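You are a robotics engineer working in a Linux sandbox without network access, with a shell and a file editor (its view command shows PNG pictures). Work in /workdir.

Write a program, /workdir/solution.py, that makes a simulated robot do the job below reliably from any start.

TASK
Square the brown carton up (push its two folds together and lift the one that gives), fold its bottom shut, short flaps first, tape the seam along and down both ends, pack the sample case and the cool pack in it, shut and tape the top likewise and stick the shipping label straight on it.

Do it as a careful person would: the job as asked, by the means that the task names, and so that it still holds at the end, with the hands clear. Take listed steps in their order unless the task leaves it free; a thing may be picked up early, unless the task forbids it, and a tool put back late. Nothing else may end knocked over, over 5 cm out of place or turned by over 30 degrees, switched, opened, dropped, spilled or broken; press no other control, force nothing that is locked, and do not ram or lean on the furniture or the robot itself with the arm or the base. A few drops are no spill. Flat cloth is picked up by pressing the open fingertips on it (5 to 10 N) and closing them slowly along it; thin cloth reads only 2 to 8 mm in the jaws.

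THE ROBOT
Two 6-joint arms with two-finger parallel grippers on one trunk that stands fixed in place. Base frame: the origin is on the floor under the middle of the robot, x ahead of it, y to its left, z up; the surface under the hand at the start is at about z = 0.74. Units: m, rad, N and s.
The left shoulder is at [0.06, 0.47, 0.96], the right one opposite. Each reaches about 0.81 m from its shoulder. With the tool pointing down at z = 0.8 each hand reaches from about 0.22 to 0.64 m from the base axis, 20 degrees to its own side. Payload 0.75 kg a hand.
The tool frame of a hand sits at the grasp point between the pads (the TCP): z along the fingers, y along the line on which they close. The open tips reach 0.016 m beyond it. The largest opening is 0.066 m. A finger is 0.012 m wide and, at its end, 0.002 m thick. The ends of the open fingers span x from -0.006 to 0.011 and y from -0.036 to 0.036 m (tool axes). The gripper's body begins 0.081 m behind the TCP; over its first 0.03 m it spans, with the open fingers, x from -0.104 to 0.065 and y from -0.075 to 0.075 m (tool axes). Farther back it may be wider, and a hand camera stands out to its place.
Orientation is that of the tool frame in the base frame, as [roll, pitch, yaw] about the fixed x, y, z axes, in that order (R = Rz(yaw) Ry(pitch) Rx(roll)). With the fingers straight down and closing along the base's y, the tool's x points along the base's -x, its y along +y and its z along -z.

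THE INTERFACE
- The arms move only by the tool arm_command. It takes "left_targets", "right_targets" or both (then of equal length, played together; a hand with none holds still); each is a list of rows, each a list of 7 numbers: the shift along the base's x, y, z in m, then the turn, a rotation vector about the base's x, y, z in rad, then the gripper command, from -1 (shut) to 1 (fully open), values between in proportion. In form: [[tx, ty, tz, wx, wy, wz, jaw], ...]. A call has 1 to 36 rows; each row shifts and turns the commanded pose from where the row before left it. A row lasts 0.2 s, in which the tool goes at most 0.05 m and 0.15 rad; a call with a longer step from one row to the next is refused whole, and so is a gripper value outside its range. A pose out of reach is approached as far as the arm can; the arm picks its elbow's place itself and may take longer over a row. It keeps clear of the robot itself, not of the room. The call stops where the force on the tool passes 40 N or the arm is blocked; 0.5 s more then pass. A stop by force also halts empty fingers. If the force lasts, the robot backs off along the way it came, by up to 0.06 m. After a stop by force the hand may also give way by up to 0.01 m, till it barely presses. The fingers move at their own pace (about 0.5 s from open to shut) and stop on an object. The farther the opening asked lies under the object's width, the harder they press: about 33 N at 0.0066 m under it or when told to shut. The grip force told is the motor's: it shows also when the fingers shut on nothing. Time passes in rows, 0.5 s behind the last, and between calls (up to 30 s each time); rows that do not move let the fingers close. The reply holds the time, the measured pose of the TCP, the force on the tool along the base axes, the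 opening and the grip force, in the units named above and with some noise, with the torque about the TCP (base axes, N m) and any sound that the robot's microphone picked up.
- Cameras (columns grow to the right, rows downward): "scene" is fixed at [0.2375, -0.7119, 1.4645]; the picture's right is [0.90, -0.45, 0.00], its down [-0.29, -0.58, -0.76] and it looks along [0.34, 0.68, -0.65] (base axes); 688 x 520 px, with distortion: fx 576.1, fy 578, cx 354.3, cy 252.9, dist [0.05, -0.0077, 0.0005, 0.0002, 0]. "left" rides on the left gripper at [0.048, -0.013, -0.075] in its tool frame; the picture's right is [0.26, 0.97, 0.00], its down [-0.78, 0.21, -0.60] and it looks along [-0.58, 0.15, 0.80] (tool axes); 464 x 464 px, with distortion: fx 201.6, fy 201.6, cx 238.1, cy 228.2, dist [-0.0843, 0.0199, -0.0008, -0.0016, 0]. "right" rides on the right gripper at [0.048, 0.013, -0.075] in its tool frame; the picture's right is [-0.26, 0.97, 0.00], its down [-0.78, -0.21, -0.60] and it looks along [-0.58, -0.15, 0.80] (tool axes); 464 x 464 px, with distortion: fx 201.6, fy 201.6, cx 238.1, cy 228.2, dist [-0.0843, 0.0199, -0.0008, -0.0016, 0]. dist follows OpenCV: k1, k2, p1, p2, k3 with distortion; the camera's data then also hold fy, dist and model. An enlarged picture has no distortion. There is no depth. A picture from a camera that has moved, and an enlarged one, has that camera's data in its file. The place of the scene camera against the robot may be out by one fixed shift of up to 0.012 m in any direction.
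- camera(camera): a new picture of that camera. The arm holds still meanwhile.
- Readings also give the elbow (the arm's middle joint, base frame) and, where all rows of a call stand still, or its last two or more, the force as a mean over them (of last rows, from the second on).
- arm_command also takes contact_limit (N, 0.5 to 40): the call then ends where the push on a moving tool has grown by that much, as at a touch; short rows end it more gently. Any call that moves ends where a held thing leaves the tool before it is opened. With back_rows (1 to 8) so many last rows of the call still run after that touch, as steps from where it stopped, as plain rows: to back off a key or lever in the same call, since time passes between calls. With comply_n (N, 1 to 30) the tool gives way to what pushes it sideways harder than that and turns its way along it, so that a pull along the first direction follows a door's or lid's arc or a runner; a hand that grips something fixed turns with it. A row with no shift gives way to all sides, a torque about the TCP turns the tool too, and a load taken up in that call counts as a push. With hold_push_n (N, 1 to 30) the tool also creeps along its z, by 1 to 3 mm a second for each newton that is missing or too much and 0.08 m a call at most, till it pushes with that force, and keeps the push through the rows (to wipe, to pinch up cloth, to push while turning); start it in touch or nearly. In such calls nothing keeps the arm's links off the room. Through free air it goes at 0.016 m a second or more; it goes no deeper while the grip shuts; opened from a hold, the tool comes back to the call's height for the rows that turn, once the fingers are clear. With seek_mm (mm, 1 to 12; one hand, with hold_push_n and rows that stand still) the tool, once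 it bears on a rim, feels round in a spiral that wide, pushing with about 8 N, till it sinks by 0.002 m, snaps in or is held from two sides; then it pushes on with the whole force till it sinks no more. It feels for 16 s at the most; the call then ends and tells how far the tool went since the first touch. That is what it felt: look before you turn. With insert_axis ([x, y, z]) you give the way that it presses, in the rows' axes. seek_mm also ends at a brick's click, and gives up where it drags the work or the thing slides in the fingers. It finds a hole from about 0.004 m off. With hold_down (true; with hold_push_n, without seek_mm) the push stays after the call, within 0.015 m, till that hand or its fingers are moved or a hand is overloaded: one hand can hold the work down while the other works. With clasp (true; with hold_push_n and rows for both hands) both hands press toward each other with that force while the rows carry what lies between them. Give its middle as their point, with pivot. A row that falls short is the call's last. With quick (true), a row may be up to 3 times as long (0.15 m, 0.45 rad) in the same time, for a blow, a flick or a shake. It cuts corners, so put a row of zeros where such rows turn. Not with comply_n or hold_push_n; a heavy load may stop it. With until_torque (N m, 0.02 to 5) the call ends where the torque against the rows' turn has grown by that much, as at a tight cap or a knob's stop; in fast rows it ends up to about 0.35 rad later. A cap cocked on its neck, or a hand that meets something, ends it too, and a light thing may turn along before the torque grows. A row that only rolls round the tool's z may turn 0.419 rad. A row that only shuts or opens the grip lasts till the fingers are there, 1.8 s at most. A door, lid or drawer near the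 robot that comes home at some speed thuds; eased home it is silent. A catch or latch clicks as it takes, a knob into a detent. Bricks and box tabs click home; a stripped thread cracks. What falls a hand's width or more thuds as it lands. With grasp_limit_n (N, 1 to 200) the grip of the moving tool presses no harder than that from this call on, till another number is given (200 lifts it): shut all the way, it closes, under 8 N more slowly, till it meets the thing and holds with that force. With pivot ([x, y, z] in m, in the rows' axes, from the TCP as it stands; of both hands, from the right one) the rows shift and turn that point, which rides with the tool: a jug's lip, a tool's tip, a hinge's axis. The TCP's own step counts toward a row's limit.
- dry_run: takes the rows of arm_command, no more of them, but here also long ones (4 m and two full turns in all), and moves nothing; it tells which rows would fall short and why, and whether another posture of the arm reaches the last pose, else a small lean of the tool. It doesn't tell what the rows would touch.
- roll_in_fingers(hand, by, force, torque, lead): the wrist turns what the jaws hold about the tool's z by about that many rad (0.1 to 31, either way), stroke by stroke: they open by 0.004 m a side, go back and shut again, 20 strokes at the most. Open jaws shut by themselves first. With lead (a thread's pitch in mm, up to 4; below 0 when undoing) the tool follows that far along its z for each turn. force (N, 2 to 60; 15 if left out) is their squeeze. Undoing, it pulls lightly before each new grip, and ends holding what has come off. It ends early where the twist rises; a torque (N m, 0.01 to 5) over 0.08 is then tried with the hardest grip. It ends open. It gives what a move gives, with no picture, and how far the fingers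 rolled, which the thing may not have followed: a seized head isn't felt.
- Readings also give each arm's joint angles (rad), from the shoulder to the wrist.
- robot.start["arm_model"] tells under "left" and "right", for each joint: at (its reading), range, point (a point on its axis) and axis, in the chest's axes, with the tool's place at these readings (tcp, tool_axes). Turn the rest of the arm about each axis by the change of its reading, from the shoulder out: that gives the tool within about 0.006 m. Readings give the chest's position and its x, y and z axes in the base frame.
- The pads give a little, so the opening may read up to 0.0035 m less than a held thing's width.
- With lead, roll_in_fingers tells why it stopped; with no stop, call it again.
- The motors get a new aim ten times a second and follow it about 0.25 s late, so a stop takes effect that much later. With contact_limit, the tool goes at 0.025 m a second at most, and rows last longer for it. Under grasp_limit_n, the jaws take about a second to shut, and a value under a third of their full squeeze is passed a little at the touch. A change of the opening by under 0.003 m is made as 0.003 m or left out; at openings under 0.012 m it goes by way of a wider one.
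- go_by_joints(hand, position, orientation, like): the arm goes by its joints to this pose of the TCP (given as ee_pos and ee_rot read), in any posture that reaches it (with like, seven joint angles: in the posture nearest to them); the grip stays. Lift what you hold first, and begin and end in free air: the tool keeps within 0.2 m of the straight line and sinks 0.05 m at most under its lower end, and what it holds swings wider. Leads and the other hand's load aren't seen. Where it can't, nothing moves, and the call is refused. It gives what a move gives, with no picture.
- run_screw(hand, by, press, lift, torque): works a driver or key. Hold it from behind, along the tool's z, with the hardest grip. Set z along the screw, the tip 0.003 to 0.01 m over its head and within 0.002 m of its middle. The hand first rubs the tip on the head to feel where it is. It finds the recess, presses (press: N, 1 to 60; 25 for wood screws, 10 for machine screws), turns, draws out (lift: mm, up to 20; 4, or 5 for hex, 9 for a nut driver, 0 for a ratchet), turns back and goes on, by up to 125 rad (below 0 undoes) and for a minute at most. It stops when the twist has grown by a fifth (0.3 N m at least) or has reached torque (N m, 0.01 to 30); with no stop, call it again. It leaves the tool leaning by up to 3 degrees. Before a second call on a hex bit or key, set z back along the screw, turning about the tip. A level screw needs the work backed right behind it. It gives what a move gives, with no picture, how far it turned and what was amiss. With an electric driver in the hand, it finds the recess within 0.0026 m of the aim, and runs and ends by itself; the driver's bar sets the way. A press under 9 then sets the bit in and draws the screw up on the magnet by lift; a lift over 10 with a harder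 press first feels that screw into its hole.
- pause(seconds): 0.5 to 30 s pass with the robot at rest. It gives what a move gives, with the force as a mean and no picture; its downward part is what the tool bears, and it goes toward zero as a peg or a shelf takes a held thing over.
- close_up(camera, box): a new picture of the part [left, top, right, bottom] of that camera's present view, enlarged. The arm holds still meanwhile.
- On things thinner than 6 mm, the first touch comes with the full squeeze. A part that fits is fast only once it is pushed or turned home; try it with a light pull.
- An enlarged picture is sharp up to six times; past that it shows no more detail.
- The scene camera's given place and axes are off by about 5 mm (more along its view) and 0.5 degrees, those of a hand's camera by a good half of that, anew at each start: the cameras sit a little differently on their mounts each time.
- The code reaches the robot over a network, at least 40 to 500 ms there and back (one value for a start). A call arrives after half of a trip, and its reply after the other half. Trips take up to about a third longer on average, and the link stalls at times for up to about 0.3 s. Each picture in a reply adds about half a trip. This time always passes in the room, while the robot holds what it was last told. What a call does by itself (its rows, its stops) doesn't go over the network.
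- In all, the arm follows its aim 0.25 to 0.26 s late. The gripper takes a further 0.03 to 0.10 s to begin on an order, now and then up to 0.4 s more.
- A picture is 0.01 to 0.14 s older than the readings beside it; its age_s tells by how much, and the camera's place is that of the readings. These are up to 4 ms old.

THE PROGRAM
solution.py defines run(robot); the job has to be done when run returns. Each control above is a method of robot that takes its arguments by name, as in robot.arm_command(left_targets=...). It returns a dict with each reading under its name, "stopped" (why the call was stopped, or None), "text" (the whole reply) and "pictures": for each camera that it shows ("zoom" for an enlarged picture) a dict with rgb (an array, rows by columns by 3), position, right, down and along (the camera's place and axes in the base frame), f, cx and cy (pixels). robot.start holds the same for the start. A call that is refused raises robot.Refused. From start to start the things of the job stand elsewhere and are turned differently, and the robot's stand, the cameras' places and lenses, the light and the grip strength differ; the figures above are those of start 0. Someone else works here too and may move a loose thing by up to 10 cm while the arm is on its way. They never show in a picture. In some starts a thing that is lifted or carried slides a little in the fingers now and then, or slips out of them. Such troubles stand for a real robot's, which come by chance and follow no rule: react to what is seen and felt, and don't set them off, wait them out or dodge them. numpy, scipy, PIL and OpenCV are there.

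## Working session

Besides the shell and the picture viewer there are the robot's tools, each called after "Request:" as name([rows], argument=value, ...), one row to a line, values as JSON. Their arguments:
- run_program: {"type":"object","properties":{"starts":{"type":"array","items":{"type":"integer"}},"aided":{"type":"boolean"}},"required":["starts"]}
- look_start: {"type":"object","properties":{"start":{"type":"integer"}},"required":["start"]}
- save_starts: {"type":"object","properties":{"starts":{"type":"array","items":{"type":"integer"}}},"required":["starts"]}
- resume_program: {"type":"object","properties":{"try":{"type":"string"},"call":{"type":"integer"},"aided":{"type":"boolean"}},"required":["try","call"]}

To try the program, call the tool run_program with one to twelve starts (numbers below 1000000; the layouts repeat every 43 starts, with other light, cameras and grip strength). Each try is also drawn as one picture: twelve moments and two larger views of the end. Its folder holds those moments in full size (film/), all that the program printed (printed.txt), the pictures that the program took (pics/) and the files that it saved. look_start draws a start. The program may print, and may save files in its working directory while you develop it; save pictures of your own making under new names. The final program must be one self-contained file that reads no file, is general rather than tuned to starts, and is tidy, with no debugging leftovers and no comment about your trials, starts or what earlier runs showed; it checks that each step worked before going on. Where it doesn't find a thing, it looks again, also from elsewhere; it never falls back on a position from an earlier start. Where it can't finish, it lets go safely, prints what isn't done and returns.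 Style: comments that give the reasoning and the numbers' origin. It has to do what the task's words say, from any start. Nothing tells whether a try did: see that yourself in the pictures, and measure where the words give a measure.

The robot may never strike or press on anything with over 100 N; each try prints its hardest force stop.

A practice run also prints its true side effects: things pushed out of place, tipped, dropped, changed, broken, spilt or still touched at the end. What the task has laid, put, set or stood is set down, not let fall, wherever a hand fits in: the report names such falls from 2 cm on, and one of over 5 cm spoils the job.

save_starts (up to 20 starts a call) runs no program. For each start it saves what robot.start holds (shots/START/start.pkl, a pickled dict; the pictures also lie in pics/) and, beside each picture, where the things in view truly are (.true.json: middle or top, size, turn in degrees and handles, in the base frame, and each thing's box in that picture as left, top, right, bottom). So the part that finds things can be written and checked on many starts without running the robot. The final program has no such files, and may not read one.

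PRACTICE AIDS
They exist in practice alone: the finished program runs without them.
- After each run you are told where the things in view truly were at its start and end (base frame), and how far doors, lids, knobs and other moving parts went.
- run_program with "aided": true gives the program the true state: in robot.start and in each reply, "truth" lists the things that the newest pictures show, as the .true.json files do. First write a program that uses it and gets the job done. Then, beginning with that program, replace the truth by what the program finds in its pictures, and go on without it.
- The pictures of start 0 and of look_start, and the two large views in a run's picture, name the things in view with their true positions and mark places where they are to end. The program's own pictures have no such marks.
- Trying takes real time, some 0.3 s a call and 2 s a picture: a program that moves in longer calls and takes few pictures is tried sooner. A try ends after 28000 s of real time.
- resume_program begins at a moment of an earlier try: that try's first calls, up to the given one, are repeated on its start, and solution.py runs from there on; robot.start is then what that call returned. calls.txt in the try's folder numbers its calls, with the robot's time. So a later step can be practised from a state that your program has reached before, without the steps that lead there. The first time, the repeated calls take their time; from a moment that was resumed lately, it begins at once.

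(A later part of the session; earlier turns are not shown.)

```bash
cd /workdir && wc -l src/*.py && ls dev
```

```text
   120 src/10_math.py
   295 src/20_motion.py
   316 src/30_vision.py
   189 src/35_things.py
   321 src/40_cell.py
   328 src/50_carton.py
   165 src/60_flaps.py
    92 src/65_packing.py
   285 src/70_tape.py
   118 src/75_label.py
    46 src/85_job.py
    13 src/90_run.py
  2288 total
base.py
bot.py
c1.py
c2.py
cal.pkl
cmd.py
cur.py
debug.py
debug_old.py
dry.py
e1.py
e10.py
e11.py
e12.py
e13.py
e14.py
e15.py
e16.py
e17.py
e18.py
e19.py
e2.py
e20.py
e21.py
e22.py
e23.py
e24.py
e25.py
e26.py
e27.py
e28.py
e29.py
e3.py
e30.py
e31.py
e32.py
e33.py
e34.py
e35.py
e36.py
e37.py
e38.py
e4.py
e40.py
e41.py
e42.py
e5.py
e6.py
e7.py
e8.py
e9.py
ed.py
edges.pkl
ends.py
f1.py
far.py
fit1.py
fit2.py
fit3.py
fit4.py
g1.py
h.py
known.pkl
known.py
l1.py
lay.py
lib.py
n1.py
n2.py
n3.py
off.py
p1.py
p2.py
pitch.py
pp.py
reach.py
s0.py
s1.py
s2.py
s3.py
s4.py
s5.py
sat.py
t1.py
t10.py
t11.py
t2.py
t3.py
t4.py
t5.py
t6.py
t7.py
t8.py
t9.py
tow.py
v1.py
v2.py
v3.py
v4.py
v5.py
v6.py
v7.py
v8.py
vis.py
w.py
x1.py
x2.py
```

```bash
cd /workdir && cat src/70_tape.py
```

```text
# ---------------------------------------------------------------- taping
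# The gun stands on its edge in the plane of the seam and is drawn toward the robot: up the far wall, along the top,
# down the near wall. Its slope is the angle by which the handle leans from the upright toward the robot.

# Whenever it slips, its weight swings it the same way out of its plane, so it is taken askew the other way.
GUN_PLANE = lean(0, 0, -1)
GUN_GRASP = Pose(V(-0.040, -0.017, -0.003), GUN_PLANE @ ry(rad(9)), SHUT)
# How far it may slip in the fingers (tool axes): anyhow, and at work, where it keeps to its plane.
GUN_SLIP = (0.005, 0.0005, 0.003, 0.02, 0.1, 0.12)
GUN_CREEP = (0.005, 0.0005, 0.001, 0.01, 0.006, 0.12)
GUN_SPOT = placed(0.45, -0.47, Gun.level, 0)        # straight ahead of the right shoulder
ROLLER = 0.0124
WALL = LENGTH / 2 + BOARD + ROLLER      # where the roller's axis is when it touches a short wall
TOP = BOARD / 2 + ROLLER                # and when it touches the shut long flaps
# The gun's slope at each short wall. With less, the shoulder cannot lift it at the far one, and the blade scrapes the near one.
SLOPE = {FAR: 0, NEAR: 55}
DROP = 0.044            # how far down the short walls the roller goes; the tape reaches 1 cm farther, as in the leaflet


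def standing_up(lying, turn):
    """Poses that stand the gun on its edge while its nose rests on the table; lifted flat, it pivots in the fingers.
    It keeps leaning to its plate, to land on that if it slips. A turn about the nose keeps the wrist off its limit."""
    nose, roller = Gun.roller - 0.029 * Z, drum(*Gun.roller[:2], 0.012, -0.029, 0.026)
    poses = [Pose(lying @ nose - R @ nose, R) for f in np.linspace(0, 1, 7)
             for R in [lying.R @ rz(rad(turn * f)) @ ry(rad(40 * f)) @ rx(rad(72 * f))]]
    return [pose.but(shift=(TABLE - (pose @ roller)[:, 2].min()) * Z) for pose in poses]


def gun_ways(lying, grasp):
    return {turn: [pose @ grasp for pose in poses + [poses[-1].but(shift=0.1 * Z)]]
            for turn in (0, -15, -30, -45, -60) for poses in [standing_up(lying, turn)]}


def towing_grasps():
    """Across either end of the lying gun's handle, leaning sideways and along it as far as the table and the roll allow."""
    for roll, tilt, u, side in product((0, 20, -20, 35, -35), (0, 35, -16), (-0.057, -0.125), (-1, 1)):
        R = rx(rad(roll)) @ lean(tilt, 0, side)
        yield Pose(V(u, -0.017, 0) - 0.004 * R[:, 2], R, jaw_for(0.048))


class Taping(Packing):
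    gun_place = None        # where the gun belongs, while it is away from there
    bias = ZERO             # where the roller is reckoned to be less where it is, in the axes of the rim

    def hold_gun(self, grasp, lifted):
        self.hold('right', self.gun, grasp, 3.0 if lifted else 2.0, 0.03 * X if lifted else grasp.p, Gun.roller)

    def towing_routes(self, goal):
        """Poses 4 cm apart that take the lying gun past the other things: straight, or along the table first."""
        here = self.gun.pose
        outline = V(*[middle + V(a, b, 0) * half for middle, half in Gun.boxes for a, b in product((-1, 0, 1), repeat=2)])
        lanes = {here.p[0], max(here.p[0] - 0.08, goal.p[0])}
        routes = [[here, goal]] + [[here] + [Pose(p, here.R) for p in (V(x, *goal.p[1:]), goal.p)] + [goal] for x in lanes]
        routes = [[pose for a, b in zip(route, route[1:]) for pose in dense([a, b], int(apart(a, b) / 0.04) + 1)[1:]] for route in routes]
        brushes = [np.maximum(0, 0.015 - self.gaps([(pose @ outline, np.zeros(len(outline))) for pose in route], [self.gun])).sum()
                   for route in routes]
        return [route for route, brush in zip(routes, brushes) if brush < min(brushes) + 0.01]

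    def tow_gun(self):
        """Dropped, the gun may roll to where it cannot be stood up. It is slid back, each time as far as one grip allows."""
        gun, goal = self.gun, self.gun_place or GUN_SPOT
        for _ in range(5):
            if apart(gun.pose, goal) < 0.035:
                return
            for (share, enough), route in product(((1, 0.05), (0.7, 0.05), (0.4, 0), (0.15, TIGHT)), self.towing_routes(goal)):
                part = route[:1 + int(share * len(route))]
                way = max(([take.but(shift=-0.06 * take.R[:, 2]), take] + [gun.pose.inv() @ pose @ take for pose in part[::-2][::-1]]
                           for take in towing_grasps()), key=lambda way: min(self.room_at('right', gun, [way]), 0.12))
                if self.room_at('right', gun, [way]) > enough:
                    break
            self.approach(gun, lambda: gun.pose, ('right', 'scene'), right={0: way})
            back, take = way[:2]
            self.settle(dict(right=gun.pose @ back.toward(take, 0.4)))
            self.ease('right', gun.pose @ take)
            self.grip('right', SHUT, 20)
            if self.width('right') < 0.015:
                raise Trouble("the tape gun's handle is not between the fingers")
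            self.bear(dict(right=[pose @ take.but(shift=0.002 * Z, jaw=SHUT) for pose in part]), 4, jam=0.03)
            gun.put(part[-1])
            self.grip('right', take.jaw)
            self.move(dict(right=gun.pose @ back), step=0.015)
            self.find(gun, ('right', 'scene'))
        raise Trouble('the tape gun cannot be got back to its place')

    def take_gun(self):
        gun, take = self.gun, GUN_GRASP.but(jaw=jaw_for(0.05))

        def ways():
            return {turn: [take.but(shift=0.1 * Z), take] + [gun.pose.inv() @ pose for pose in way[::2] + way[-1:]]
                    for turn, way in gun_ways(gun.pose, GUN_GRASP).items()}

        if self.gun_place:      # it has left the hand
            self.find(gun)
        if self.room_at('right', gun, ways().values(), 1) < TIGHT or self.gun_place and apart(gun.pose, self.gun_place) > 0.1:
            self.tow_gun()
        turn = self.approach(gun, lambda: gun.pose, ('right', 'scene'), bend=1, right=ways())['right']
        self.settle(dict(right=gun.pose @ take.but(shift=0.05 * Z)))
        self.confirm(gun, ('right', 'scene'))
        self.ease('right', gun.pose @ take)
        self.grip('right', SHUT)
        self.check_grip('right', gun)
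        self.gun_place, way = self.gun_place or gun.pose, gun_ways(gun.pose, GUN_GRASP)[turn]
        self.hold_gun(GUN_GRASP, False)
        self.move(dict(right=way[:-1]), step=0.02, turn=0.08)
        self.hold_gun(GUN_GRASP, True)
        self.move(dict(right=way[-2].but(shift=0.04 * Z)))
        self.check_gun(GUN_SLIP)

    def check_gun(self, spread):
        if not self.measure_held('right', spread) or abs(rotvec(GUN_PLANE.T @ self.arm['right'].held[1].R)[1]) > rad(16):
            raise Trouble('the tape gun has slipped out of its plane')

    def return_gun(self):
        gun, arm = self.gun, self.arm['right']
        if self.gun_place and not arm.held:
            self.find(gun)
            self.tow_gun()
        if self.gun_place and arm.held:
            rated = {turn: self.rate('right', way[::-2]) for turn, way in gun_ways(self.gun_place, arm.held[1]).items()}
            turn = max(rated, key=lambda turn: min(rated[turn][0], 0.15))
            self.travel('right', gun_ways(self.gun_place, arm.held[1])[turn][-1], rated[turn][1])
            self.measure_held('right', GUN_SLIP)
            way = gun_ways(self.gun_place, arm.held[1])[turn][-2::-1]
            self.settle(dict(right=way[0].but(shift=0.02 * Z)))
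            self.move(dict(right=way[0]), step=0.005)
            self.hold_gun(arm.held[1], False)
            self.move(dict(right=way[1:]), step=0.02, turn=0.08)
            # Relieved of its weight it comes straight in the fingers again, so it is looked at anew and slid home.
            self.measure_held('right', GUN_SLIP)
            self.settle(dict(right=self.gun_place @ arm.held[1]), 0.004, step=0.01, turn=0.06)
            self.release('right', 0.055)
            gun.put(self.gun_place)
            self.move(dict(right=self.goal('right').but(shift=0.1 * Z)))
            self.find(gun, ('right', 'scene'))
            if apart(gun.pose, self.gun_place) > 0.035:
                raise Trouble('the tape gun is not back in its place')
        self.gun_place = None

    def gun_at(self, x, z, slope, push=(0, 0), twist=0):
        """The tool's pose for the roller's axis at (x, z) from the rim, twisted on about the grip by some degrees.
        A gun that has slipped out of its plane is turned back into it as far as the wrist allows."""
        arm, rim = self.arm['right'], self.carton.rim
        seam = placed(*(rim @ (V(x, 0, z) + self.bias)), np.clip(rim.yaw, rad(-5), 0))
        gun, slip = seam.R @ ry(-rad(slope)) @ np.column_stack([-Z, X, -Y]), rotvec(arm.held[1].R @ GUN_PLANE.T)
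        for share in (1, 0.66, 0.33, 0):
            R = gun @ rot(slip * V(share, share, 1)) @ GUN_PLANE
            pose = Pose(seam.p - R @ (arm.held[1].inv() @ Gun.roller), rot(seam.R @ Y * rad(twist)) @ R, SHUT,
                        seam.R @ V(push[0], 0, push[1]))
            if arm.follow([pose], arm.q)[1] > 0.04:
                break
        return pose

    def wall_force(self, wall, idle):
        """How hard the roller presses on a short wall, from the wrist's torque and the roller's lever below the grip."""
        arm = self.arm['right']
        return OUTWARD[wall][0] * (idle - self.twist('right')) / -(self.gun_at(0, 0, SLOPE[wall]).R @ arm.point)[2]

    def find_wall(self, wall, z):
        """Bring the roller up to a short wall, see how the gun has yielded, and reckon from where the roller is then.
        A weak grip may yield all the way without the touch showing. Tells the idle torque."""
        end, arm, torques = OUTWARD[wall][0], self.arm['right'], []
        self.settle(dict(right=self.gun_at(end * (WALL + 0.015), z, SLOPE[wall])), step=0.008)
        for gap in np.arange(0.012, -0.013, -0.003):
            self.move(dict(right=self.gun_at(end * (WALL + gap), z, SLOPE[wall])))
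            torques.append(self.twist('right'))
            if self.wall_force(wall, np.median(torques)) > 0.9:
                break
        self.check_gun(GUN_CREEP)
        self.bias = V((self.carton.rim.inv() @ self.read('right') @ arm.point)[0] - end * WALL, *self.bias[1:])
        return np.median(torques)

    def roll_on_wall(self, wall, heights):
        """Press the roller on a short wall and roll through the heights. The tape takes from 4 N on, and the handle
        gives in the fingers by up to 25 degrees, so the hand twists on until the roller presses with 5 N. The soft arm
        is kept in its place meanwhile, and with it the roller. Tells the least force, and the last twist and shift."""
        end, idle, twist, shift, forces, paying_out = OUTWARD[wall][0], self.find_wall(wall, heights[0]), 0, ZERO, [], False
        for z in heights:
            for push in [5] * 2 if forces else [2, 4] + [5] * 10:
                pose = self.gun_at(end * WALL, z, SLOPE[wall], (-end * push, 0), end * twist)
                self.move(dict(right=pose.but(shift=shift)), step=0.005, turn=0.06)
                shift = np.clip(shift + 0.7 * (pose.p - self.read('right').p), -0.012, 0.012)
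                force, paying_out = self.wall_force(wall, idle), paying_out or self.heard('rip')
                if force > 4.9 or twist >= 28:
                    break
                if force < 1.5 and twist > 7:
                    raise Trouble('the roller has come off the wall')
                twist += 1.5 if push < 5 or forces else 3
            forces.append(force)
        if not paying_out:
            raise Trouble('no tape is heard coming off the roll')
        return min(forces), end * twist, shift

    def roll_on_top(self, stops, level):
        """A millimetre makes 2 N here, so the level is taken from where the hand comes to rest. The push bends
        the arm 4 mm to the right."""
        for last, x in zip(stops[:1] + stops, stops):
            pose = self.gun_at(x, level, 3, (0, -10)).but(shift=0.004 * Y)
            self.move(dict(right=pose), step=0.008)
            level += self.read('right').p[2] - pose.p[2]
            if abs(level - TOP) > 0.012 or last - x > 0.025 and not self.heard('rip'):
                raise Trouble('the roller lays no tape on the seam')
        return level

    def run_tape(self):
        carton, at = self.carton, self.gun_at
        tilt = 48 if carton.stance == 'legs' else 42

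        def over_seam(azimuth, z, force=0):
            return tip_at(V(-0.078, 0, z + 0.006 * np.sin(rad(tilt))), lean(tilt, azimuth), OPEN, -force * Z)

        def straddle(z, force=0):
            return carton.rim @ over_seam(azimuth, z, force)

        def beside(z, force=0, y=0.05):
            return carton.rim @ tip_at(V(0.02, y, z + 0.0045), lean(48, -75, -1), SHUT, -force * Z)

        def go(step, **ways):
            self.move(ways, step=step, turn=0.06)

        # With a finger on each, the left hand holds the long flaps shut and the carton in its place. It points
        # along the seam as nearly as the arm's length allows.
        ways = {a: [over_seam(a, 0.1).but(shift=0.03 * Y), over_seam(a, 0.055), over_seam(a, 0)] for a in (-28, -32, -36, -40)}
        azimuth = max(ways, key=lambda a: min(self.rate('left', [carton.rim @ pose for pose in ways[a]], [carton])[0], 0.03))
        self.approach(carton, lambda: carton.rim, ('scene', 'left'), left={azimuth: ways[azimuth]})
        self.settle(dict(left=straddle(0.055)))
        go(0.005, left=[straddle(z, force) for z, force in ((0.025, 3), (0.012, 6), (0.003, 8), (0.002, 14))])
        if self.read('left').p[2] > self.goal('left').p[2] + 0.008:
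            raise Trouble('the long flaps do not shut')
        carton.expect(upper=(90, 1))
        self.confirm(carton, ('scene', 'left'))
        go(0.005, left=self.goal('left').but(push=carton.rim.R @ V(3, 0, -14)))

        # The hanging gun sags by 4 mm less than the arm's model says, and it swings some 5 mm to the left on the far wall.
        self.bias = V(0, -0.005, -0.004)
        way = [at(0.145, -0.04, 0).but(shift=-0.1 * Y), at(0.14, -0.05, 0), at(WALL, -0.05, 0, twist=20), at(WALL, 0, 0, twist=20),
               at(0.1, TOP, 0), at(-0.1, TOP, 3), at(-0.13, TOP, 55), at(-0.125, -0.06, 55, twist=-20), at(-WALL, -0.06, 28)]
        self.travel('right', way[0], self.rate('right', way, [carton])[1])
        self.settle(dict(right=at(0.142, -DROP, 0)), step=0.015)
        self.check_gun(GUN_SLIP)
        far, _, _ = self.roll_on_wall(FAR, np.linspace(-DROP, -0.006, 4))

        # The roller cannot climb round an edge under load, so it is lifted round.
        go(0.005, right=[at(WALL, -0.003, 0), at(WALL, TOP + 0.008, 0)], left=self.goal('left').but(push=-14 * Z))
        self.check_gun(GUN_SLIP)
        self.bias = self.bias * V(1, 0, 1)
        self.settle(dict(right=at(0.093, TOP + 0.008, 0)))
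        level = self.roll_on_top((0.093, 0.093, 0.09, 0.06, 0.03, 0, -0.035), TOP)

        # The tape holds the flaps now; the left hand makes way and holds the carton from the side.
        self.move(dict(left=[straddle(0.002), straddle(0.04), straddle(0.08).but(shift=0.14 * Y, jaw=SHUT)]))
        way = [beside(0.08, y=0.13), beside(0.02), beside(0)]
        self.travel('left', way[0], self.rate('left', way, [carton])[1])
        self.settle(dict(left=way[1]))
        go(0.005, left=[beside(0.002), beside(0.002, 16)])
        level = self.roll_on_top((-0.07, -0.097), level)
        go(0.005, right=[at(-0.097, level, 3), at(-0.102, level + 0.006, 3)])
        self.bias = self.bias + (level - TOP) * Z
        go(0.03, right=[at(-0.115, TOP + 0.008, 35), at(-0.133, TOP, 55)])
        self.check_gun(GUN_CREEP)
        near, twist, shift = self.roll_on_wall(NEAR, np.linspace(-0.012, -DROP, 4))

        # Raising the handle brings the blade against the wall.
        for slope in (42, 36, 30, 25, 20):
            go(0.03, right=at(-WALL, -DROP, slope, (3, 0), twist + 2).but(shift=shift))
            if self.heard('snap'):
                break
        go(0.015, right=at(-0.15, -0.05, 30))
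        if min(far, near) < 4.2:
            raise Trouble('the tape has not been pressed on the end walls')

    def tape_seam(self):
        if self.arm['right'].held:      # a run that went wrong may have wrenched it in the fingers
            self.return_gun()
        self.bring(self.on_table(BENCH), 0.018, 6)
        self.take_gun()
        self.run_tape()
        self.let_go()
        # Without tape the long flaps spring back to 50 degrees.
        self.carton.expect(upper=(90, (0.5, 0.5, 10, 10)))
        self.find(self.carton, ('scene', 'left'))
        if self.carton.upper[LEFT:].min() < 70:
            raise Trouble('the tape does not hold the flaps')
        self.carton.expect(upper=(90, 0.5))
```

```bash
cd /workdir && cat src/40_cell.py
```

```text
# ---------------------------------------------------------------- finding things and getting to them

CAMERAS = ('scene',) + HANDS
CAMERA = V(0.048, 0, -0.075)
# Outermost points of the gripper's body in tool axes: finger rail, the block opposite the camera, camera, wrist.
BODY = V(*[(x, s * y, z) for s in (-1, 1) for x, y, z in (
    (0.02, 0.075, -0.081), (-0.02, 0.075, -0.081), (0, 0.075, -0.111), (-0.104, 0.025, -0.081), (-0.06, 0.025, -0.081),
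    (-0.104, 0.025, -0.13), (0.065, 0.025, -0.065), (0.065, 0.025, -0.11), (0.03, 0.035, -0.15), (-0.03, 0.035, -0.15))])
FOREARM_RADIUS = 0.04
# Boxes (pose, half size) that are always there: the table, the trunk and the arms' feet on it. The robot's own parts
# include the 2 cm that it keeps off them, as dry_run shows.
TRUNK_FRONT = 0.202
ROOM = [(placed(0.72, 0, 0.24, 0), V(0.5, 1, 0.5)), (placed(0, 0, 0.41, 0), V(TRUNK_FRONT, 0.7, 0.415))] + [
    (placed(0.06, y, 0.83, 0), V(*half)) for y in (-0.47, 0.47) for half in ((0.135, 0.1, 0.025), (0.108, 0.085, 0.09))]
# Ways of looking at something, unlike each other: tilt, azimuth from the arm's own direction, roll (degrees).
GAZES = [(35, -45, 180), (20, 0, 90), (40, 45, 180), (30, 0, -90), (45, 0, 180), (40, -40, 120), (40, 40, -120),
         (10, 0, 180), (55, 0, 180), (50, -30, 0), (50, 30, 0)]
SWEEP = [V(x, y, TABLE) for y in (-0.1, 0.2, -0.45) for x in (0.55, 0.35)]
# Margins are in rad of a joint or in tenths of a metre. A roomy one is as good as any; the boxes and the joints'
# ends are set with a little to spare, so a tight one still does.
ROOMY, TIGHT = 0.25, -0.04


def gaze(target, distance, R):
    """The tool pose whose camera looks along R's z at the target, in the part of the picture beyond the fingers."""
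    tool = R @ ry(rad(16))
    return Pose(target - distance * R[:, 2] - tool @ CAMERA, tool, OPEN)


HOME = {h: gaze(V(0.38, y, TABLE), 0.4, lean(25, azimuth, -1)) for h, y, azimuth in (('left', 0.09, -50), ('right', -0.27, 50))}


def leaflet(foot):
    """The room that the leaflet may take up, leaning back from a line along the table."""
    return Pose(V(foot, -0.25, TABLE), ry(rad(26))) @ placed(0.1, 0, 0.15, 0), V(0.1, 0.35, 0.15)


def other(h):
    return HANDS[1 - HANDS.index(h)]


def apart(a, b):
    """How far the rim of a thing as large as the carton has moved between two poses."""
    return norm(a.p - b.p) + 0.1 * norm(rotvec(a.R @ b.R.T))


class Cell(Rig):
    """The robot with its cameras, and what it knows of the things on the table."""

    def __init__(self, robot):
        super().__init__(robot)
        self.optics = Optics(self.arm, {h: self.raw(h).inv() @ given_pose(robot.start['pictures'][h]) for h in HANDS})
        self.carton, self.gun, self.label = Carton('carton'), Gun('tape gun'), FedLabel('shipping label')
        self.pack = Item('cool pack', 'blue', (0.14, 0.052, 0.034), 0.006)
        self.case = Item('sample case', 'orange', (0.13, 0.052, 0.054), 0.0025)
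        self.things = [self.carton, self.pack, self.case, self.gun, self.label]
        self.fixtures, self.edge, self.gazes = ROOM, 0.2, 0

    # ---- keeping clear

    def cloud(self, h, q, jaw, tips=True):
        """Points on the arm and on what it holds, with the room that each needs around it."""
        arm = self.arm[h]
        half, (_, joints, _) = (jaw + 1) * 0.0165, arm.chain(q)
        points = [BODY, [(x, s * (half + y), z) for s in (-1, 1) for x, y, z in (
            (-0.015, 0.028, -0.06), (0.035, 0.028, -0.06), (-0.012, 0.018, -0.03), (0.02, 0.018, -0.03), (0.004, 0, TIP))[:4 + tips]]]
        if arm.held and tips:
            thing, grasp = arm.held
            points += [grasp.inv() @ block(V(*middle), V(*size)) for middle, size in thing.boxes]
        points = arm.tool(q) @ np.vstack(points)
        forearm = joints[3] + np.linspace(0, 0.8, 5)[:, None] * (joints[2] - joints[3])
        return np.vstack([points, forearm]), np.r_[np.zeros(len(points)), np.full(5, FOREARM_RADIUS)]

    def gaps(self, clouds, skip=()):
        """For each cloud, its distance from the room and from the things that are not skipped."""
        skip = list(skip) + [arm.held[0] for arm in self.arm.values() if arm.held]
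        # The leaflet stands behind the line of the label feeder, and behind the gun should that have rolled so far.
        boxes = self.fixtures + [leaflet(max(0.61, self.label.x[0], self.gun.x[0] + 0.065))]
        boxes += [box for thing in self.things if thing.seen and thing not in skip for box in thing.bounds()]
        points, radii = map(np.array, zip(*clouds))
        beyond = np.array([np.abs((points - pose.p) @ pose.R) - half for pose, half in boxes])
        return (np.linalg.norm(np.maximum(beyond, 0), axis=-1) + np.minimum(beyond.max(-1), 0) - radii).min(axis=(0, 2))

    def gap_to_partner(self, h, clouds):
        """For each cloud, its distance from the other arm, less the 2 cm that the robot keeps between them."""
        partner = self.arm[other(h)]
        points, radii = self.cloud(partner.name, partner.q, partner.goal.jaw)
        return V(*[(cdist(p, points) - r[:, None] - radii).min() - 0.02 for p, r in clouds])

    def rate(self, h, way, skip=(), bend=None):
        """The least margin along a way, and the joint angles to begin it in. Only the fingertips, what they hold
        and the skipped things may touch anything. bend, 1 or -1, is the way the wrist has to be bent; it is not
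        flipped while the hand holds something."""
        arm, way = self.arm[h], dense(way)
        first, bend = arm.solve(way[0]), np.sign(arm.q[4]) if arm.held else bend
        qs, margin = max((arm.follow(way, q) for q in (first, flipped(first)) if bend in (None, np.sign(q[4]))),
                         key=lambda t: min(t[1], ROOMY) - 0.02 * (t[0][0, 4] * arm.q[4] < 0))
        jaws = [arm.goal.jaw if pose.jaw is None else pose.jaw for pose in way]
        gap = self.gaps([self.cloud(h, q, jaw, tips=False) for q, jaw in zip(qs, jaws)], skip).min()
        return min(margin, 10 * gap, ROOMY), qs[0]

    def room_at(self, h, thing, ways, bend=None):
        """The margin on the best of some ways, given in the axes of a thing."""
        return max(self.rate(h, [thing.pose @ pose for pose in way], [thing], bend)[0] for way in ways)

    def travel(self, h, pose, q=None):
        """Go to a pose in free air by the first of some routes that keeps clear of everything."""
        arm = self.arm[h]
        q = self.rate(h, [pose])[1] if q is None else q
        jaw = arm.goal.jaw if pose.jaw is None else pose.jaw
        home, best = arm.solve(HOME[h]), (-np.inf, None)

        def rising(q, steps):
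            return [q] + [np.clip(arm.solve(arm.tool(q).but(shift=0.05 * k * Z), q), Q_LOW + 0.1, Q_HIGH - 0.1) for k in range(1, steps + 1)]

        # At home with the wrist flipped, the forearm and the hand are rolled nearly to their ends.
        rolled = V(*home[:3], np.copysign(2.8, arm.q[3] + q[3]), -home[4], np.copysign(2.8, arm.q[5] + q[5]))
        # By way of home a long thing would swing round and pivot in the fingers.
        vias = [[]] + [[via] for via in (home, rolled) if not arm.held or arm.held[0] is not self.gun and via[4] * q[4] > 0]
        for via, (up, down) in product(vias, sorted(product((0, 1, 2, 4), (0, 1, 3)), key=sum)):
            stops = rising(arm.q, up) + via + rising(q, down)[::-1]
            qs = [arm.q] + [a + (b - a) * k / n for a, b in zip(stops, stops[1:])
                            for n in [int(np.abs(b - a).max() / 0.08) + 1] for k in range(1, n + 1)]
            clouds = [self.cloud(h, w, jaw) for w in qs]
            gaps = np.minimum(self.gaps(clouds), self.gap_to_partner(h, clouds))
            # Close to its ends a route need be no clearer than they are.
            along = np.r_[0, np.cumsum([np.abs(b[0] - a[0]).max() for a, b in zip(clouds, clouds[1:])])]
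            # Where the wrist flips, the robot picks its own way.
            needed = np.where(np.abs(np.array(qs)[:, 4]) < 0.25, 0.05, 0.025)
            needed = np.minimum(needed, np.minimum(gaps[0] + 0.1 * along, gaps[-1] + 0.1 * (along[-1] - along))) - 0.004
            best = max(best, ((gaps - needed).min(), qs), key=lambda t: t[0])
            if best[0] >= 0:
                break
        if best[0] < -0.025:
            raise Trouble('there is no free way for the %s hand' % h)
        self.swing(h, best[1][1:], jaw)
        self.trim(h)

    def rest(self, *hands):
        for h in hands:
            if apart(self.goal(h), HOME[h]) > 0.03 and not self.arm[h].held:
                self.travel(h, HOME[h])

    def let_go(self):
        """Stop pushing and draw back; the right hand first, as the left one may be holding the carton for it."""
        for h in HANDS[::-1]:
            arm = self.arm[h]
            if arm.held and self.width(h) < arm.held[0].thickness - 0.006:
                self.release(h, 0.066)
            if apart(self.goal(h), HOME[h]) > 0.03:
                here = self.read(h).but(jaw=SHUT if arm.held else jaw_for(min(0.066, self.width(h) + 0.02)))
                with suppress(Trouble):
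                    self.move({h: [here, here.but(shift=0.13 * Z if arm.held else -0.05 * here.R[:, 2])]}, step=0.012)
                self.trim(h)
        self.rest(*HANDS[::-1])

    # ---- holding

    def hold(self, h, thing, grasp, weight=2.0, middle=ZERO, point=ZERO):
        """From now on the hand's moves allow for the thing's weight and bulk, and it pushes with that point of it."""
        arm = self.arm[h]
        arm.held, arm.load, arm.point = (thing, grasp), (weight, grasp.inv() @ middle), grasp.inv() @ point

    def release(self, h, width):
        arm = self.arm[h]
        arm.held, arm.load, arm.point = None, (0.0, ZERO), TIP * Z
        self.grip(h, jaw_for(width))

    def check_grip(self, h, thing):
        if not -0.006 < self.width(h) - thing.thickness < 0.004:
            self.release(h, 0.066)
            raise Trouble('the %s is not in the %s hand' % (thing.name, h))

    def measure_held(self, h, spread):
        """See how the thing in a hand has slid and turned. spread: how far it may have, in the tool's axes."""
        arm, view = self.arm[h], self.view(h)
        thing, grasp = arm.held
        self.check_grip(h, thing)
        view.blank(fingers(view.carrier, self.width(h)))
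        # The gun's roll is left out: it is too like the card behind it.
        for pitch in (0, 2, -2, 4, -4):
            fit = Fit(lambda d: thing.shape_at(view.carrier @ nudged(d) @ grasp.inv())[:2], V(0, 0, 0, 0, pitch * spread[4], 0),
                      spread, [view], (40, 30, 20, 12, 8, 5, 3, 3), in_hand=True)
            if fit.share >= 0.5:
                arm.held, arm.point = (thing, grasp @ nudged(fit.x).inv()), nudged(fit.x) @ arm.point
                return True
        return False

    # ---- looking

    def view(self, name):
        return View(self.optics, name, self.call('camera', camera=name)['pictures'][name])

    def view_from_elsewhere(self, h, target, distance=0.3):
        """A picture of the target from the next place that the hand can get to, or None."""
        bearing = deg(np.arctan2(*(target - self.arm[h].shoulder)[1::-1]))
        for _ in GAZES:
            tilt, azimuth, roll = GAZES[self.gazes % len(GAZES)]
            pose = gaze(target, distance, lean(tilt, bearing + azimuth) @ rz(rad(roll)))
            margin, q = self.rate(h, [pose])
            self.gazes += 1
            cloud = self.cloud(h, q, OPEN)
            if margin > 0.15 and cloud[0][:, 2].min() > TABLE + 0.11 and self.gaps([cloud]) > 0.03 and self.gap_to_partner(h, [cloud]) > 0.06:
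                self.travel(h, pose, q)
                return self.view(h)
        return None

    def measure(self, thing, views, reaches=(20, 12, 8, 5, 3, 3), least=0):
        """Fit a thing to the pictures, where it is expected or else wherever it shows. Tells the share of its
        outline that was met, or 0 if it was not found."""
        def guesses():
            yield from [thing.x] * thing.seen
            yield from search(thing.shape, thing.x, views, thing.x[2] + thing.turns)

        for guess in guesses():
            fit = Fit(thing.shape, guess, thing.loose, views, reaches)
            if fit.share >= max(least, thing.least_share) and fit.met >= 30 and fit.spread[2] < rad(2.5):
                thing.x, thing.seen = fit.x, True
                self.optics.learn(fit)
                return fit.share
        return 0

    def look(self, thing, cameras=CAMERAS):
        return self.measure(thing, [self.view(name) for name in cameras])

    def find(self, thing, cameras=CAMERAS):
        """Look from where the cameras are, then from around the thing's last place, then all over the table.
        Tells if the first look was enough."""
        if self.look(thing, cameras):
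            return True
        if any(self.goal(h).push.any() for h in HANDS):      # that hand must not wander off to look
            raise Trouble('the %s does not look as it should' % thing.name)
        for target in [thing.pose.p] * 2 * thing.seen + SWEEP:
            views = []
            for h in HANDS:
                if not self.arm[h].held:
                    views.append(self.view_from_elsewhere(h, target))
                    self.rest(h)
            views = [view for view in views if view] + [self.view('scene')]
            if self.measure(thing, views) or any(self.measure(thing, [view], least=0.85) for view in views[:-1]):
                return False
        raise Trouble('the %s is not to be found' % thing.name)

    def confirm(self, thing, cameras=CAMERAS):
        """A last look just before touching a thing, as someone may have moved it while the hand was on its way."""
        before = thing.pose
        if self.look(thing, cameras) and apart(before, thing.pose) > 0.015:
            raise Trouble('the %s has been moved' % thing.name)

    def survey(self):
        """Find everything. The flat carton, seen by each hand in several postures, shows the cameras' faults."""
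        for _ in range(3):
            self.rest(*HANDS)
            views = [self.view(name) for name in CAMERAS]
            rough = (30, 30, 20, 12, 8, 5, 3, 3)
            if not any(self.measure(self.carton, [view], rough) for view in views):
                self.find(self.carton)
            for h in HANDS:
                own = list(filter(None, [self.view_from_elsewhere(h, self.carton.pose.p) for _ in range(3)]))
                self.rest(h)
                views += own
                # The fingers in the picture show where the camera sits on the hand.
                eye = self.optics.eye[h]
                eye.mount = eye.told
                shifts = [Fit(lambda x: fingers(view.carrier.but(shift=view.carrier.R @ x), self.width(h)), ZERO, [0.003] * 3,
                              [view], (12, 8, 5, 3, 3), in_hand=True).x for view in views if view.eye is eye]
                eye.mount = eye.told.but(shift=-np.median(shifts, 0))
            self.optics.forget()
            if self.measure(self.carton, views, rough):
                break
        else:
            raise Trouble('the pictures of the carton do not agree')
        for thing in self.things[1:]:
            if not self.measure(thing, views):
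                self.find(thing)
        self.edge = table_edge(views)
        self.furnish()

    def furnish(self):
        """The tray lies under the two items."""
        tray = placed(*(self.pack.x[:2] + self.case.x[:2]) / 2, TABLE, self.case.x[2]), V(0.09, 0.11, 0.016)
        self.fixtures = ROOM + [tray]

    def on_table(self, spot, inside=0.095):
        """A spot, moved away from the robot if that is needed to have it so far inside the table's edge."""
        return spot.but(shift=max(0, self.edge + inside - spot.p[0]) * X)

    def approach(self, thing, origin, cameras=CAMERAS, bend=None, **options):
        """Each hand has options, {choice: way}, the ways given in the axes origin(). It goes to the beginning of
        the best one and looks again, until the thing is found where it was expected. Tells the choices."""
        self.rest(*[h for h in HANDS if h not in options and not self.goal(h).push.any()])
        for _ in range(4):
            before, chosen = origin(), {}
            for h, ways in options.items():
                rated = {choice: self.rate(h, [before @ pose for pose in way], [thing], bend) for choice, way in ways.items()}
                # Among those with room enough, the earlier and the nearer ones are preferred.
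                costs = [0.004 * k + 0.003 * np.abs(q - self.arm[h].q).max() - min(margin, 0.18) for k, (margin, q) in enumerate(rated.values())]
                chosen[h] = list(rated)[int(np.argmin(costs))]
                margin, q = rated[chosen[h]]
                if margin < TIGHT:
                    raise Trouble('the %s hand has no room to get at the %s' % (h, thing.name))
                if other(h) in options and other(h) not in chosen and self.gap_to_partner(h, [self.cloud(h, q, OPEN)]) < 0.02:
                    self.rest(other(h))
                self.travel(h, before @ ways[chosen[h]][0], q)
            if self.find(thing, cameras) and apart(before, origin()) < 0.02:
                return chosen
        raise Trouble('the %s does not stay where it is seen' % thing.name)

    def fetch(self, h, thing, options):
        """Approach a thing that is to be carried off. Each choice has a way at the thing, in its axes, and a way
        where it is to go; the wrist has to be bent alike for both."""
        room = {(bend, choice): min(self.rate(h, [thing.pose @ pose for pose in here], [thing], bend)[0],
                                    self.rate(h, there, [thing, self.carton], bend)[0], 0.12)
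                for bend in np.sign(self.arm[h].q[4]) * V(1, -1) for choice, (here, there) in options.items()}
        bend, best = max(room, key=room.get)
        if room[bend, best] < TIGHT:
            raise Trouble('the %s hand has no room to bring the %s' % (h, thing.name))
        return self.approach(thing, lambda: thing.pose, (h, 'scene'), bend, **{h: {
            choice: here for choice, (here, _) in options.items() if room[bend, choice] > room[bend, best] - 0.02}})[h]
```

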